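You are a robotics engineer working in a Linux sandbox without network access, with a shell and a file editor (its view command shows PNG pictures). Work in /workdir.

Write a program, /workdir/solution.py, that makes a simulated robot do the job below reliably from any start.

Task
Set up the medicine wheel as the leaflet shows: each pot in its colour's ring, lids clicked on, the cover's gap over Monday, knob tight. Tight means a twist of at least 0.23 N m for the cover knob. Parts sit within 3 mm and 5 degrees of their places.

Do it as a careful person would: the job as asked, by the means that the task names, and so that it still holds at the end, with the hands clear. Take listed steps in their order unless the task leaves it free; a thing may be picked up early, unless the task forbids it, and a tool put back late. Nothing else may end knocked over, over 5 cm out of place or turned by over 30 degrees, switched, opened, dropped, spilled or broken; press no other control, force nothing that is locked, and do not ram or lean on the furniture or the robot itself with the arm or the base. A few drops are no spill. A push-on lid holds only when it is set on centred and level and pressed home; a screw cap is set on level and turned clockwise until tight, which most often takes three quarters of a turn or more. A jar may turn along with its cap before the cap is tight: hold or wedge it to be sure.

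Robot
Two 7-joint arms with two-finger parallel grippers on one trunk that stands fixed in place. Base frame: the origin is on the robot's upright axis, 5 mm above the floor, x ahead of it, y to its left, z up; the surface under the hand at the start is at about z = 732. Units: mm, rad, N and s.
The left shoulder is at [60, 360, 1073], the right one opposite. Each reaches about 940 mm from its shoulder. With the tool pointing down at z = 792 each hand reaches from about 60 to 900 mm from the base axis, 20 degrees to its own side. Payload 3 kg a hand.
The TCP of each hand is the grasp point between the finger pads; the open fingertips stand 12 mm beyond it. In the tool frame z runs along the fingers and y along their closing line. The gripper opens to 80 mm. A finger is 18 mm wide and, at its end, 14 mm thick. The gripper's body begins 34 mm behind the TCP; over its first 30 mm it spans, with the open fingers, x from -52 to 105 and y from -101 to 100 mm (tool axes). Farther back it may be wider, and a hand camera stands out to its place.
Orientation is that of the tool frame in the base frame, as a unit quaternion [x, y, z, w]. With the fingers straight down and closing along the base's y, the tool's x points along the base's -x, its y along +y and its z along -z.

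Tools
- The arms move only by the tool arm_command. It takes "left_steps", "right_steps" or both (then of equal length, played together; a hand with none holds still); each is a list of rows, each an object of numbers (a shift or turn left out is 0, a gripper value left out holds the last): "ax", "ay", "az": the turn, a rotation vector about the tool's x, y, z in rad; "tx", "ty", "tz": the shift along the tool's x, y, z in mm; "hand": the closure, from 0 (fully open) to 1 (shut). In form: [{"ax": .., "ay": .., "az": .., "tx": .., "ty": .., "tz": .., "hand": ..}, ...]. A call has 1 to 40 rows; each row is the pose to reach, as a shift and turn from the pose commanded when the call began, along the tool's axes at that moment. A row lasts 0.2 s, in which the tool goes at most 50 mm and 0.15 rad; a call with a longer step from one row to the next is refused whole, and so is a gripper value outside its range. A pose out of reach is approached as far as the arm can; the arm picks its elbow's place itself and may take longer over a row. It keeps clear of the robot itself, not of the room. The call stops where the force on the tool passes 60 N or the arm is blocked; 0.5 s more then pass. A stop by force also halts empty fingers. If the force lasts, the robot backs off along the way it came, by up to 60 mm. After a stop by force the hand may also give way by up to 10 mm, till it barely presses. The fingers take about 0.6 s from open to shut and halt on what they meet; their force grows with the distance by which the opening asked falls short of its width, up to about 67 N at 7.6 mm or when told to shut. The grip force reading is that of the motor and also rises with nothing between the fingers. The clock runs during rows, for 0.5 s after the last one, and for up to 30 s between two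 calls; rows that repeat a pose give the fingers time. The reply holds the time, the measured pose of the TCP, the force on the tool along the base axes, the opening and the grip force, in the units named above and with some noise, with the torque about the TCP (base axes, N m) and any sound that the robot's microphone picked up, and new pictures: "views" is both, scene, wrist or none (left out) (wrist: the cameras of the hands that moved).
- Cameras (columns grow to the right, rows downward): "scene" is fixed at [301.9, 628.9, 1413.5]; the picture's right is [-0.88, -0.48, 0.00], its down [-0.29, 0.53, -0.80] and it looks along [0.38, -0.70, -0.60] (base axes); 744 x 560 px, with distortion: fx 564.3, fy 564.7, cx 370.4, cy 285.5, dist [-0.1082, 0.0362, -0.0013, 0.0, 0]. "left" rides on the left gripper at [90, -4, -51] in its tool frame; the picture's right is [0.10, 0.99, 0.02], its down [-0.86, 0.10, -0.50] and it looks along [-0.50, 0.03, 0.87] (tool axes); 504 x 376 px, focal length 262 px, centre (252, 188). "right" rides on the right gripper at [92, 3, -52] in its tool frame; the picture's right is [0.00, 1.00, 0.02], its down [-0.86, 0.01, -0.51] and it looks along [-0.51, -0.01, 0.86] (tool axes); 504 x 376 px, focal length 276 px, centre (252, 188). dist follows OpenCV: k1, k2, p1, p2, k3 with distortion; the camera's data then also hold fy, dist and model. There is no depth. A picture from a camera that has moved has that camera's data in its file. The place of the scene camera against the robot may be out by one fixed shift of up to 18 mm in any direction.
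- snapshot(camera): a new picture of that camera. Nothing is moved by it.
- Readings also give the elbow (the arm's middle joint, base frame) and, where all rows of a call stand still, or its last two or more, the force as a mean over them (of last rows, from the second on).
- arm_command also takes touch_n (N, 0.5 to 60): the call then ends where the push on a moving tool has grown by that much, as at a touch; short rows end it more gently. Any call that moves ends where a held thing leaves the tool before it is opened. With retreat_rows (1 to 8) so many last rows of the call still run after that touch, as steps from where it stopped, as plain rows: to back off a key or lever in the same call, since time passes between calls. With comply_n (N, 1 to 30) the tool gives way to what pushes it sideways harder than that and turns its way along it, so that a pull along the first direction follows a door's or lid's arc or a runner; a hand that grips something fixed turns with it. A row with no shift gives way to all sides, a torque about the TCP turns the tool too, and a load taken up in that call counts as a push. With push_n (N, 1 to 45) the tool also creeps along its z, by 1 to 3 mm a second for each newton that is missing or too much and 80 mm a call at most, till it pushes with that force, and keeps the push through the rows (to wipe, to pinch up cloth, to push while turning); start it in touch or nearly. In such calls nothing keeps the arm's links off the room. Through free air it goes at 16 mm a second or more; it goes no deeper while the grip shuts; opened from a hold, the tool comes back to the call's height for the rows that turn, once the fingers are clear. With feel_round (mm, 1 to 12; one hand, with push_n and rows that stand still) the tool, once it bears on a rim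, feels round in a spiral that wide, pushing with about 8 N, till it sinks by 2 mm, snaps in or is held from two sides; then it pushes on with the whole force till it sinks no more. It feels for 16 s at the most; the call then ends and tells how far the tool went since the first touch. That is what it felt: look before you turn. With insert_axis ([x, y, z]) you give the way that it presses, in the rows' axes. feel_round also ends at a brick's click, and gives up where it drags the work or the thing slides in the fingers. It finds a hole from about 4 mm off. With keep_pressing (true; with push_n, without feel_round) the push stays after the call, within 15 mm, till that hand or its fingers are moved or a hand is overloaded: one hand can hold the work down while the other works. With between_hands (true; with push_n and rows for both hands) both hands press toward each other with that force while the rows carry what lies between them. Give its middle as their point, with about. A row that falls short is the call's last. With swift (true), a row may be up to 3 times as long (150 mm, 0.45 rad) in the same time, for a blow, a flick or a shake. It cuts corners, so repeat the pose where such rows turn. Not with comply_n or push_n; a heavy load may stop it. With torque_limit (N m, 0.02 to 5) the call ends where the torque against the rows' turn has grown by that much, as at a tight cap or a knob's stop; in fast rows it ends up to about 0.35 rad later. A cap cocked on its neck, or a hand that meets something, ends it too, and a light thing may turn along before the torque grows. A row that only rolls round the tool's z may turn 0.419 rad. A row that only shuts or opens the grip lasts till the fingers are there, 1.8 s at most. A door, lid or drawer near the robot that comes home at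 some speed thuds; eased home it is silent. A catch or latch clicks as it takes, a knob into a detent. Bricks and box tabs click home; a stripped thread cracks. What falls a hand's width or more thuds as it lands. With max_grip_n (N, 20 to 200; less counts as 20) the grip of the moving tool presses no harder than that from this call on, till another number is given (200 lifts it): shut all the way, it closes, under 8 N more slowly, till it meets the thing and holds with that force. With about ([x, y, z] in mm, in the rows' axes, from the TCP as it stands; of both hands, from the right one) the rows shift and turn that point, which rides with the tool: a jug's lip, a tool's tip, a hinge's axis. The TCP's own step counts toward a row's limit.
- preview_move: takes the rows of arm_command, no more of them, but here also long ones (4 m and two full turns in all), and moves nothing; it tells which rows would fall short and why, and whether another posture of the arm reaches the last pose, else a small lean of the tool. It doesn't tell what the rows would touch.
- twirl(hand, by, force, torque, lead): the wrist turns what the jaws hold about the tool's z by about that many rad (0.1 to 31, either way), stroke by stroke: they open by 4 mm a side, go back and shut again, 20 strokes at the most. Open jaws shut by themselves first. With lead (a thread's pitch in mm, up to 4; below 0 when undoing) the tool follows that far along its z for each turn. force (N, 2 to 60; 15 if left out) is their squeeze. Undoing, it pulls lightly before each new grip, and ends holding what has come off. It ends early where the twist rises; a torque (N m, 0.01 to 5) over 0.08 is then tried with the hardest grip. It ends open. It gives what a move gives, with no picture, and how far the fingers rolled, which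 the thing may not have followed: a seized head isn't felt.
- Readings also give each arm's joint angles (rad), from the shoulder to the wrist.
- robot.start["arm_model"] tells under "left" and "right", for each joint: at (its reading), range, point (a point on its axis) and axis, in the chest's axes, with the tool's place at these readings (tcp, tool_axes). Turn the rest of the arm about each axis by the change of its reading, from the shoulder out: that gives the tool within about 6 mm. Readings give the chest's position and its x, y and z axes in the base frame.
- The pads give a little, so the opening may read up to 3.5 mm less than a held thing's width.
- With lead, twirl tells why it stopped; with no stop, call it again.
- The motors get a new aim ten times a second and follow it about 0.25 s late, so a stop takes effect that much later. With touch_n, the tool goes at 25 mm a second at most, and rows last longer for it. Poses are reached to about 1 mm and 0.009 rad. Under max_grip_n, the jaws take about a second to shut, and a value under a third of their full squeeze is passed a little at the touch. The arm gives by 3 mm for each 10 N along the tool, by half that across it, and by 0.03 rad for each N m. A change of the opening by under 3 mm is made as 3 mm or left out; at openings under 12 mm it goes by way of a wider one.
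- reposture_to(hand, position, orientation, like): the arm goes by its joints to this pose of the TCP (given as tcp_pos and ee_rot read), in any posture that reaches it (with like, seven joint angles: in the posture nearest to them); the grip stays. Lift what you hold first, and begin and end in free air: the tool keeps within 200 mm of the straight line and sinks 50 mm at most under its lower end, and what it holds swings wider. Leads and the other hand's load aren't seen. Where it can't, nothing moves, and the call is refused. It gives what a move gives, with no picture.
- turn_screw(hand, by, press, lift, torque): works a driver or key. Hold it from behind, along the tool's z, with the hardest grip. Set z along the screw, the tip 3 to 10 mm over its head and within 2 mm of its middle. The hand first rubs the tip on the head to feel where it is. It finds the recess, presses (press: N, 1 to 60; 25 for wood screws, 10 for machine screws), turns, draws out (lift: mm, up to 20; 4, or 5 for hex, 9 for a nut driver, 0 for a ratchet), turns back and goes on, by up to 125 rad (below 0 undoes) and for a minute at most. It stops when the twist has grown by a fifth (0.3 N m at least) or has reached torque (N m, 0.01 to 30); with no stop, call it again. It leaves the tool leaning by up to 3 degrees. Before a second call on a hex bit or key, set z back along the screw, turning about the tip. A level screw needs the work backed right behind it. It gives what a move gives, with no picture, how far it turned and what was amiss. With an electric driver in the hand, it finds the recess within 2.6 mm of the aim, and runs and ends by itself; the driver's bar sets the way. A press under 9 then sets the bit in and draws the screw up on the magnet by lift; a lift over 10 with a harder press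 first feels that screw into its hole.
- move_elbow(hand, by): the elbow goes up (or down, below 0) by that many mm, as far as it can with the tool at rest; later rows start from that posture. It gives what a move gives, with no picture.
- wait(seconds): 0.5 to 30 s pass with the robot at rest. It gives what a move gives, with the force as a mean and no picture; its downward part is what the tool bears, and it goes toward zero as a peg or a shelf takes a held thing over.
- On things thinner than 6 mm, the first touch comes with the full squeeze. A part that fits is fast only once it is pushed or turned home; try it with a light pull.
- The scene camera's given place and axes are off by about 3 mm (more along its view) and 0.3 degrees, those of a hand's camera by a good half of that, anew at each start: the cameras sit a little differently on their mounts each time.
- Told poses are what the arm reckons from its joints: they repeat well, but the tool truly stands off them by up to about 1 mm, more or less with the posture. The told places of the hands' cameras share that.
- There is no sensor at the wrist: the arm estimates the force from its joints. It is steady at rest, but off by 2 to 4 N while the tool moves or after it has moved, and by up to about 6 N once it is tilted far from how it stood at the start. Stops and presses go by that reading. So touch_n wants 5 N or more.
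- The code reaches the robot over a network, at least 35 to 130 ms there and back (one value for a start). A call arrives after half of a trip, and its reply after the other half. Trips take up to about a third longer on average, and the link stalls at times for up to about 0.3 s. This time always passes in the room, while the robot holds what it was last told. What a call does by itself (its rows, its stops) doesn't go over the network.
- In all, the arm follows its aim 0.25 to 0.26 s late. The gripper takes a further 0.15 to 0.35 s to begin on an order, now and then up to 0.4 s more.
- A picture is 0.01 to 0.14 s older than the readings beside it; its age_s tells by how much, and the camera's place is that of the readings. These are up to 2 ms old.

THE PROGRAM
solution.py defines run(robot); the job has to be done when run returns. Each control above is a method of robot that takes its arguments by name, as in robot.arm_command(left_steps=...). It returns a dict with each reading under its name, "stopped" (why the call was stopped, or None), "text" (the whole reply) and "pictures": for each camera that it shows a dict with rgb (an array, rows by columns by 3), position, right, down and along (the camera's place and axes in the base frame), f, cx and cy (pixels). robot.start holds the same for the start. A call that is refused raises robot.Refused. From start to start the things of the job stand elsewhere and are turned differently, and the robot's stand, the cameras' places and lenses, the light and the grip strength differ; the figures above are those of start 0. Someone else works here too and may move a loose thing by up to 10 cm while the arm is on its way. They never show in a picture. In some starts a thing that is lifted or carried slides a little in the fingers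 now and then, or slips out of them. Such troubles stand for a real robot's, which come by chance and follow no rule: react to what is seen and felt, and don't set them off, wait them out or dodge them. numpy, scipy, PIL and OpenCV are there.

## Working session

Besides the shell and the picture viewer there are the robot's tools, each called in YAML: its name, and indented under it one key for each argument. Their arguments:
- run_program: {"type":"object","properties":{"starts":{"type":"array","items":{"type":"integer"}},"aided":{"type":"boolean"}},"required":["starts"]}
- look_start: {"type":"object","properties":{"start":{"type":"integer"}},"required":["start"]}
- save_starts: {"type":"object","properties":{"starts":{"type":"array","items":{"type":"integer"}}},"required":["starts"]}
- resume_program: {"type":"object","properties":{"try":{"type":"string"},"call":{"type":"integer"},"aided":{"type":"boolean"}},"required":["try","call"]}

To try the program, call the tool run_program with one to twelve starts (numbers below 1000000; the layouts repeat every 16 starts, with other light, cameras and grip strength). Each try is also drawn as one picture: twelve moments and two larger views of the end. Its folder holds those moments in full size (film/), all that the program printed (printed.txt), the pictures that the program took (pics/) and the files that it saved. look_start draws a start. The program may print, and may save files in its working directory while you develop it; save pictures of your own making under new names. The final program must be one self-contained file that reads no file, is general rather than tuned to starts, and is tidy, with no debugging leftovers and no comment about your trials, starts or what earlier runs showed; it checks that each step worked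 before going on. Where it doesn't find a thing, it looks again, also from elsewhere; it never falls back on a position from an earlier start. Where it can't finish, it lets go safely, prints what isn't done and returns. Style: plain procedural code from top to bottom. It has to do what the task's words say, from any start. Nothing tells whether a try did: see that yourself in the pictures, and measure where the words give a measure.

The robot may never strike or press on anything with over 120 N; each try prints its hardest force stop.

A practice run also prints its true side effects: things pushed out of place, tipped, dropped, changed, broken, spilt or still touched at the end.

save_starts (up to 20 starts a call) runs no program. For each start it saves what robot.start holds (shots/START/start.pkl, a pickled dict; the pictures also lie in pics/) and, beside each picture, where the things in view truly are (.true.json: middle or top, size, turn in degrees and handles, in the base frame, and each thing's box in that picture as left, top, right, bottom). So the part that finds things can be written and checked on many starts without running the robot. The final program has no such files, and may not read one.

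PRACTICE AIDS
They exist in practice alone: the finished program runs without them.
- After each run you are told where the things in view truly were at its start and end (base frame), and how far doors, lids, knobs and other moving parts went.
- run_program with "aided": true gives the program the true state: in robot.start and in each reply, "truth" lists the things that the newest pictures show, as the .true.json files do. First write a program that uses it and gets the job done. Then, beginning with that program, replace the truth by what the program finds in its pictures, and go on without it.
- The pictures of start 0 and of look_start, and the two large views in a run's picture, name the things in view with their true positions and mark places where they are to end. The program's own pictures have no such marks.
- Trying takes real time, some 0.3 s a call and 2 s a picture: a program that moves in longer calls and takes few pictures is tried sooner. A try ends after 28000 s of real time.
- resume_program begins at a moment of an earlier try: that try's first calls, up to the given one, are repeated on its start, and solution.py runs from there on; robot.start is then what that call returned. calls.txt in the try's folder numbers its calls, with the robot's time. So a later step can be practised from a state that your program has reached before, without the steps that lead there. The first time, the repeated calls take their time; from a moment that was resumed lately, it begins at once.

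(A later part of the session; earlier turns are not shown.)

View /workdir/dev/m.png

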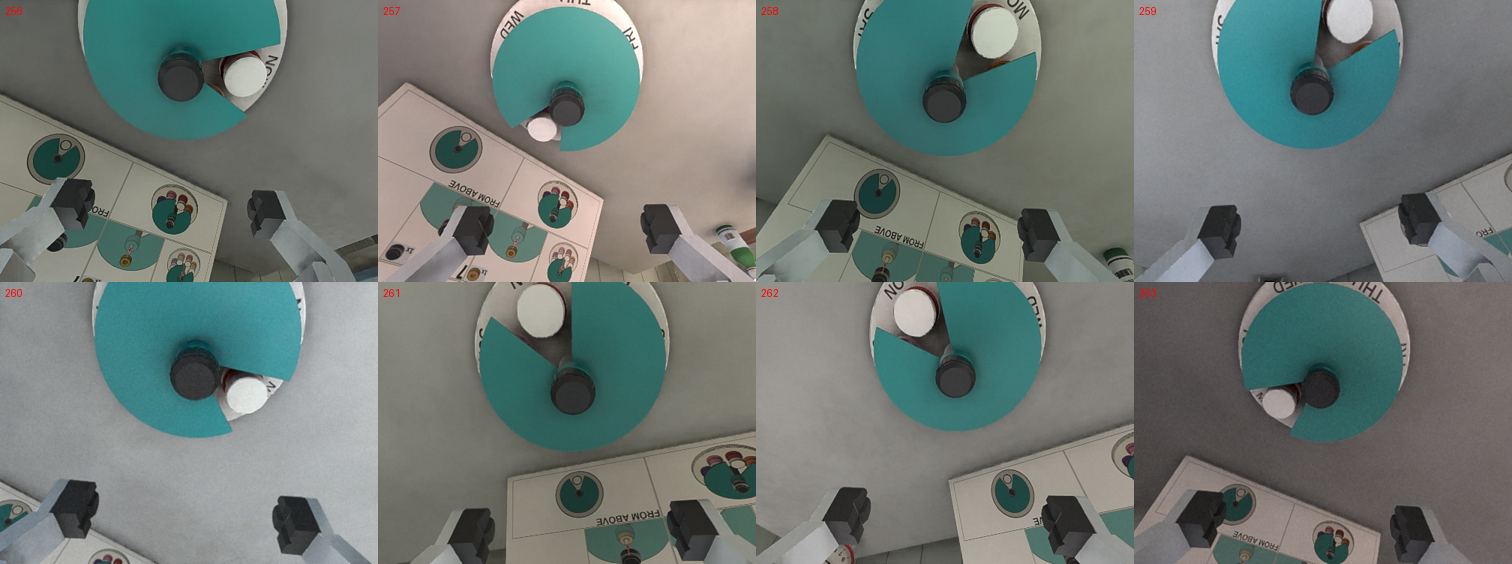

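View /workdir/runs/030_start256/film.png

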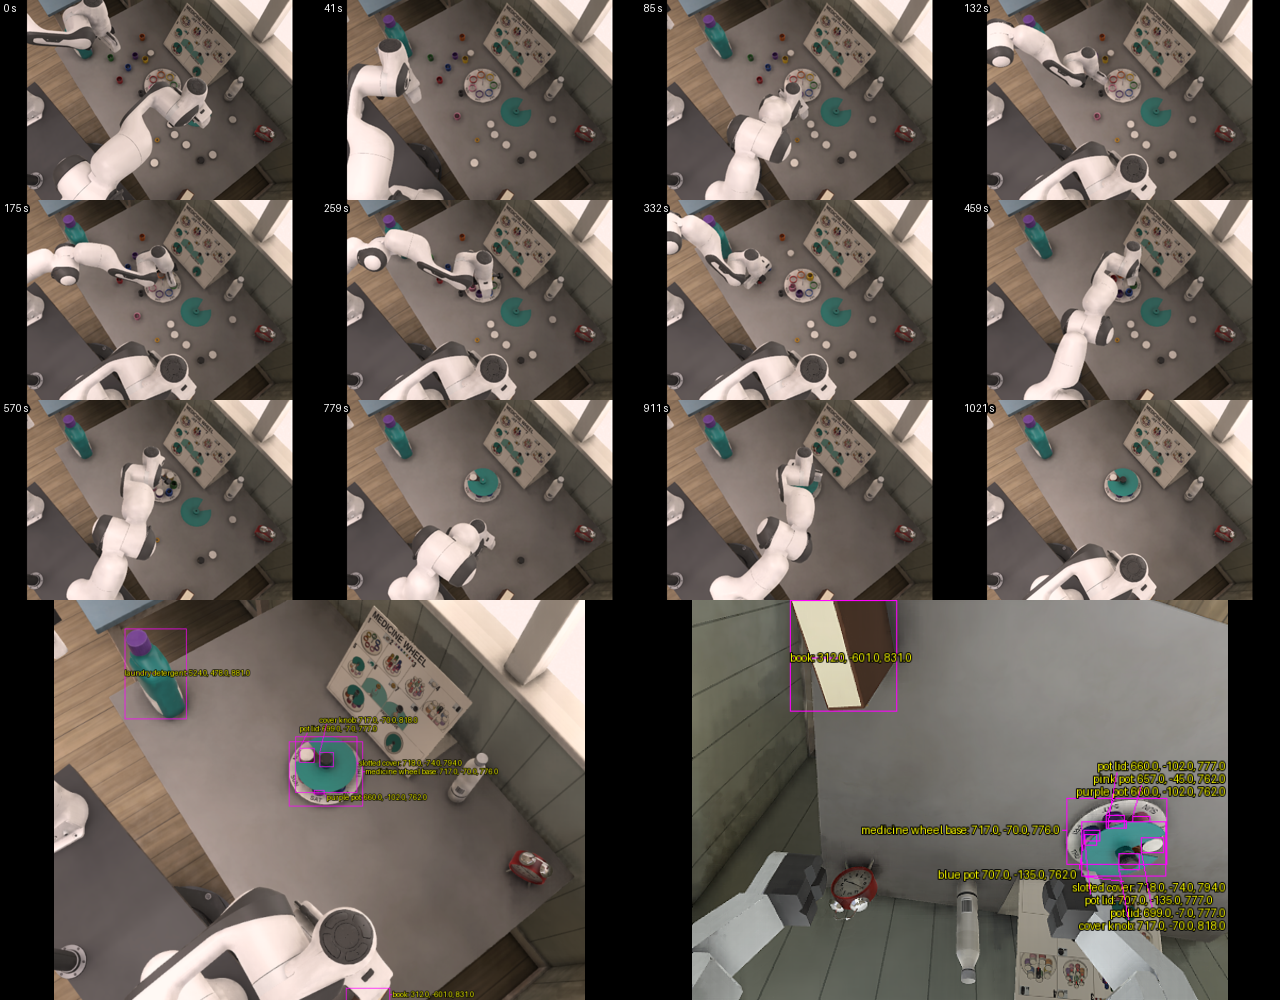

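```bash
cd /workdir/dev; cat > y2.py <<'EOF'
import glob, json, numpy as np, cv2
from PIL import Image, ImageDraw
# for each try: the last picture before the cover is taken (first picture in which teal fills a large part at close range)
ims=[]
for run in ['026_start246','026_start247']+[f'029_start{s}' for s in (249,254,255)]+[f'030_start{s}' for s in range(256,264)]:
    fs=sorted(glob.glob(f'/workdir/runs/{run}/pics/*.png'),key=lambda f:int(f.split('/')[-1].split('_')[0]))
    for i,f in enumerate(fs):
        if i<120: continue
        h=cv2.cvtColor(np.array(Image.open(f).convert('RGB')),cv2.COLOR_RGB2HSV)
        t=(abs(h[...,0].astype(int)-90)<10)&(h[...,1]>100)
        if t[60:300,130:380].mean()>.45: break
    im=Image.open(fs[i-1]).convert('RGB').resize((378,282)); ImageDraw.Draw(im).text((5,5),run[-3:]+' '+fs[i-1].split('/')[-1],fill=(255,0,0)); ims.append(im)
for n in (186,198,271):
    im=Image.open(glob.glob(f'/workdir/runs/030_start256/pics/{n}_*.png')[0]).convert('RGB').resize((378,282)); ImageDraw.Draw(im).text((5,5),f'256 {n}',fill=(255,0,0)); ims.append(im)
m=Image.new('RGB',(378*4,282*4))
for i,im in enumerate(ims): m.paste(im,((i%4)*378,(i//4)*282))
m.save('m.png')
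EOF
python3 y2.py
```

```text
(no output)
```

View /workdir/dev/m.png

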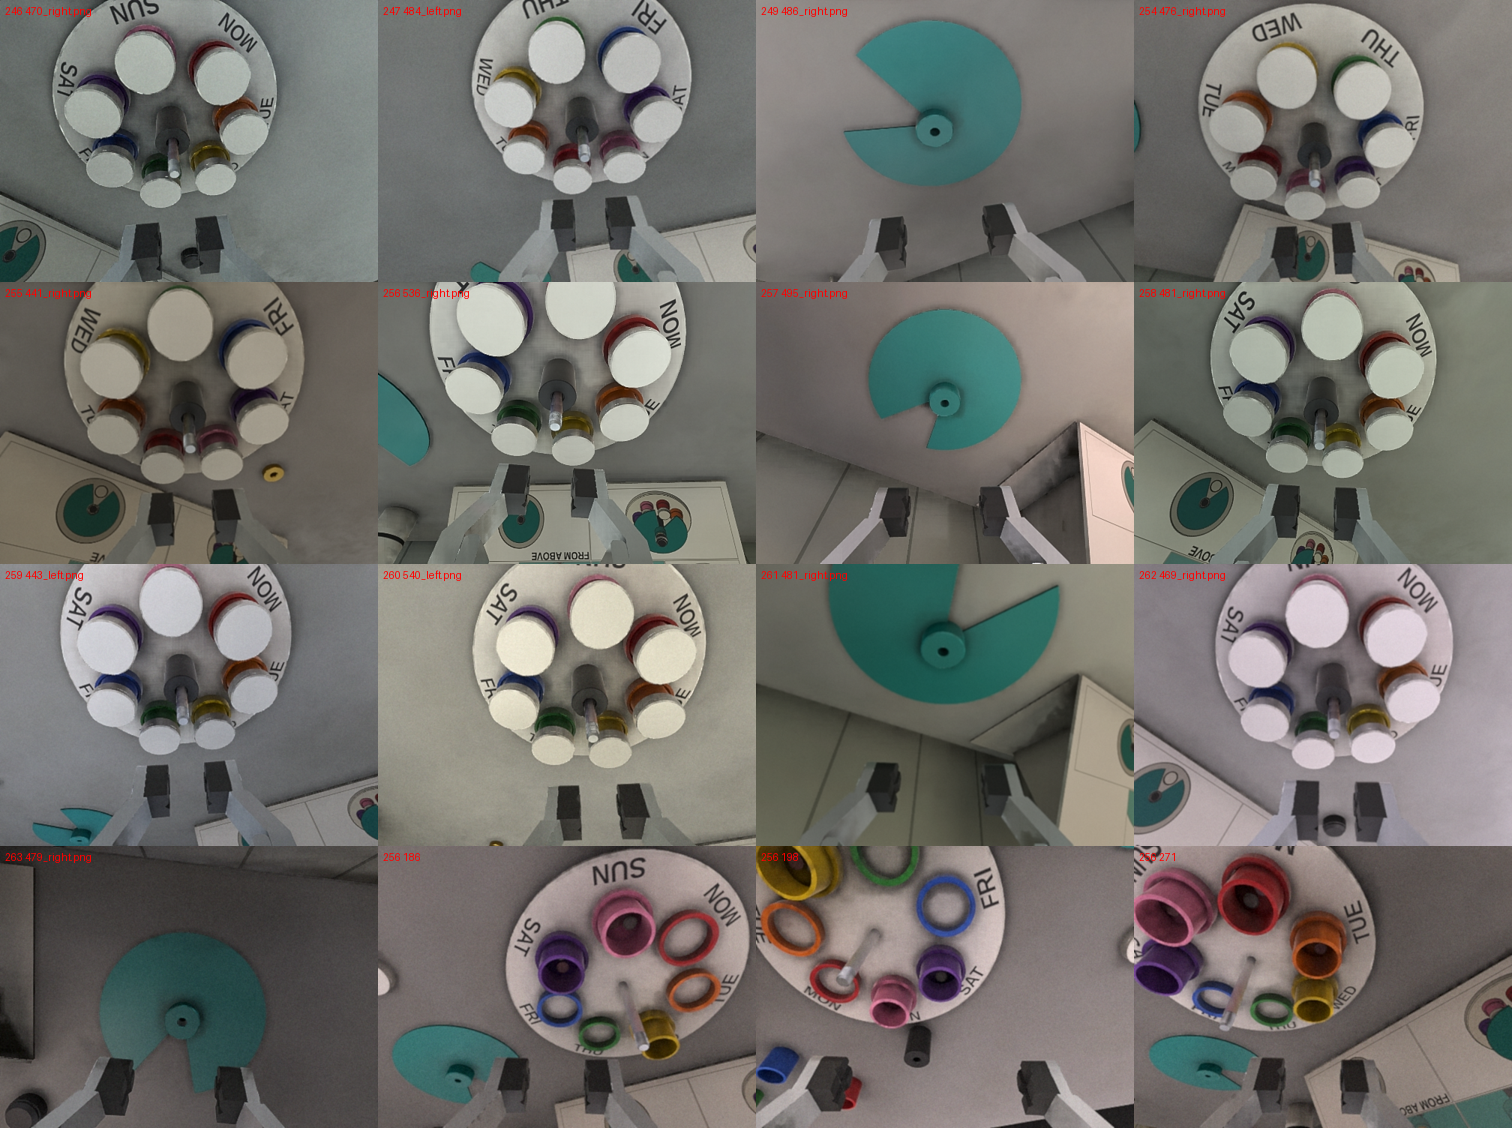

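```bash
cd /workdir; python3 - <<'EOF'
import glob
from PIL import Image, ImageDraw
m=Image.new('RGB',(378*4,282))
for k,(run,n,back) in enumerate([('029_start249',486,1),('030_start257',495,1),('030_start261',481,2),('030_start263',479,1)]):
    fs=sorted(glob.glob(f'runs/{run}/pics/*.png'),key=lambda f:int(f.split('/')[-1].split('_')[0]))
    i=[int(f.split('/')[-1].split('_')[0]) for f in fs].index(n)
    im=Image.open(fs[i-back]).convert('RGB').resize((378,282)); ImageDraw.Draw(im).text((5,5),run[-3:],fill=(255,0,0)); m.paste(im,(k*378,0))
m.save('dev/m.png')
EOF
cmp solution.py runs/030_start263/solution.py && echo identical; grep -nE "open\(|pickle|truth|trace|np\.load|imread|imwrite|start [0-9]|TODO|debug" solution.py; awk 'length>120' solution.py | wc -l; grep -n "^ *#" solution.py | grep -v -- "-----" | cut -c1-150; for s in runs/029_start25[45] runs/030_*; do echo $s $(cat $s/printed.txt | tr '\n' ' '); done
```

```text
identical
0
15:# The rings run clockwise from Monday, which is red.
19:# The kit's proportions as (radius, height). Its scale in width and in height is measured on the spot.
26:# Twists in N m: what counts as tight (the 0.23 asked for and a margin), and what ends a running stroke.
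29:# Height of a part's foot over the table where it first meets its seat, and where it comes to rest.
32:# Height of the fingertips over the foot of a part that they hold.
35:# Boxes (least and most x, y and z in the tool's frame) round one half of the hand; a finger's y counts from its pad.
42:# The hand's tilts that are tried for a grip, and how far it can tilt at all close over the table.
45:# From shoulder to wrist.
47:# The cost of a stance from which on the hand may brush something.
49:# From where (x, y, tilt) the pair of hands surveys the table.
55:# What is known so far of the robot and of the things on the table.
176:# An outline has a row of nine numbers for each point: its place, the edge's direction there, and the
177:# colour that grows toward the edge's left.
595:# A pose is x, y, z, yaw and tilt. At yaw 0 the camera is on the robot's side of the hand. The tilt is about
596:# the fingers' closing line, so they can hold an upright part at any tilt.
1276:        # The cover hides too much of the wheel to track it; the rest only tells whether it seems to have moved.
runs/029_start254 The knob took a twist of about 0.60 N m.
runs/029_start255 The knob took a twist of about 0.75 N m.
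runs/030_start256 The purple pot is not seen in its seat; looking for it. The red pot is not in the fingers; looking for it. The knob took a twist of about 0.76 N m.
runs/030_start257 The knob took a twist of about 0.76 N m.
runs/030_start258 The knob took a twist of about 0.65 N m.
runs/030_start259 The washer is not in the fingers; looking for it. The knob took a twist of about 0.51 N m.
runs/030_start260 The blue pot is not in the fingers; looking for it. The knob took a twist of about 0.64 N m.
runs/030_start261 The knob took a twist of about 0.70 N m.
runs/030_start262 The knob took a twist of about 0.61 N m.
runs/030_start263 The knob took a twist of about 0.75 N m.
```

View /workdir/dev/m.png

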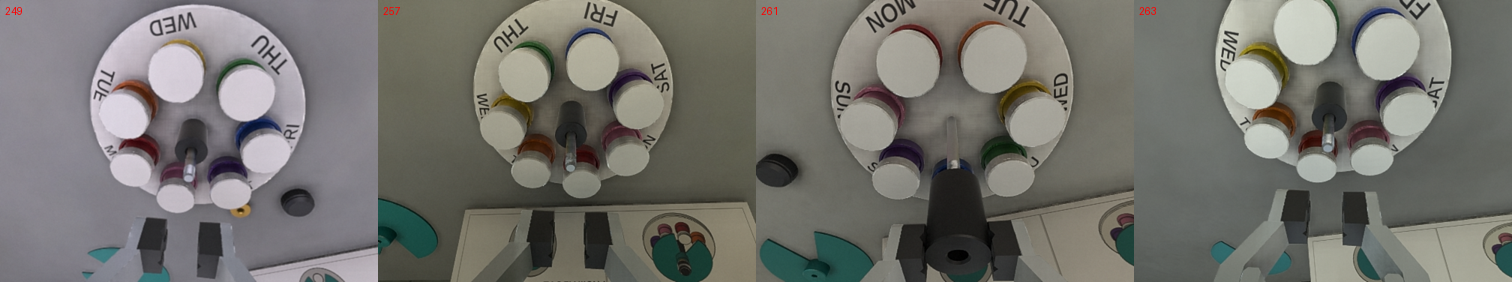

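```bash
cd /workdir; for d in runs/025_* runs/026_* runs/029_* runs/030_*; do cmp -s solution.py $d/solution.py || echo "differs $d"; done; ls -d runs/025_* runs/026_* runs/029_* runs/030_* | wc -l; grep -v "knob took" runs/0{25,26,29,30}_*/printed.txt; grep -ho "about [0-9.]* N" runs/0{25,26,29,30}_*/printed.txt | sort | sed -n '1p;$p'; grep -l "knob took" runs/0{25,26,29,30}_*/printed.txt | wc -l
```

```text
32
runs/025_start237/printed.txt:The cover did not go into its seat; setting it down to take it anew.
runs/026_start240/printed.txt:A part clings to a finger; putting it back.
runs/026_start241/printed.txt:The cover is not in the fingers; looking for it.
runs/026_start243/printed.txt:The green pot is not in the fingers; looking for it.
runs/029_start248/printed.txt:The yellow pot is not in the fingers; looking for it.
runs/029_start248/printed.txt:The red pot is not in the fingers; looking for it.
runs/029_start248/printed.txt:The purple pot is not in the fingers; looking for it.
runs/029_start251/printed.txt:The purple pot is not in the fingers; looking for it.
runs/029_start251/printed.txt:The purple pot is not in the fingers; looking for it.
runs/030_start256/printed.txt:The purple pot is not seen in its seat; looking for it.
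runs/030_start256/printed.txt:The red pot is not in the fingers; looking for it.
runs/030_start259/printed.txt:The washer is not in the fingers; looking for it.
runs/030_start260/printed.txt:The blue pot is not in the fingers; looking for it.
about 0.45 N
about 0.80 N
32
```

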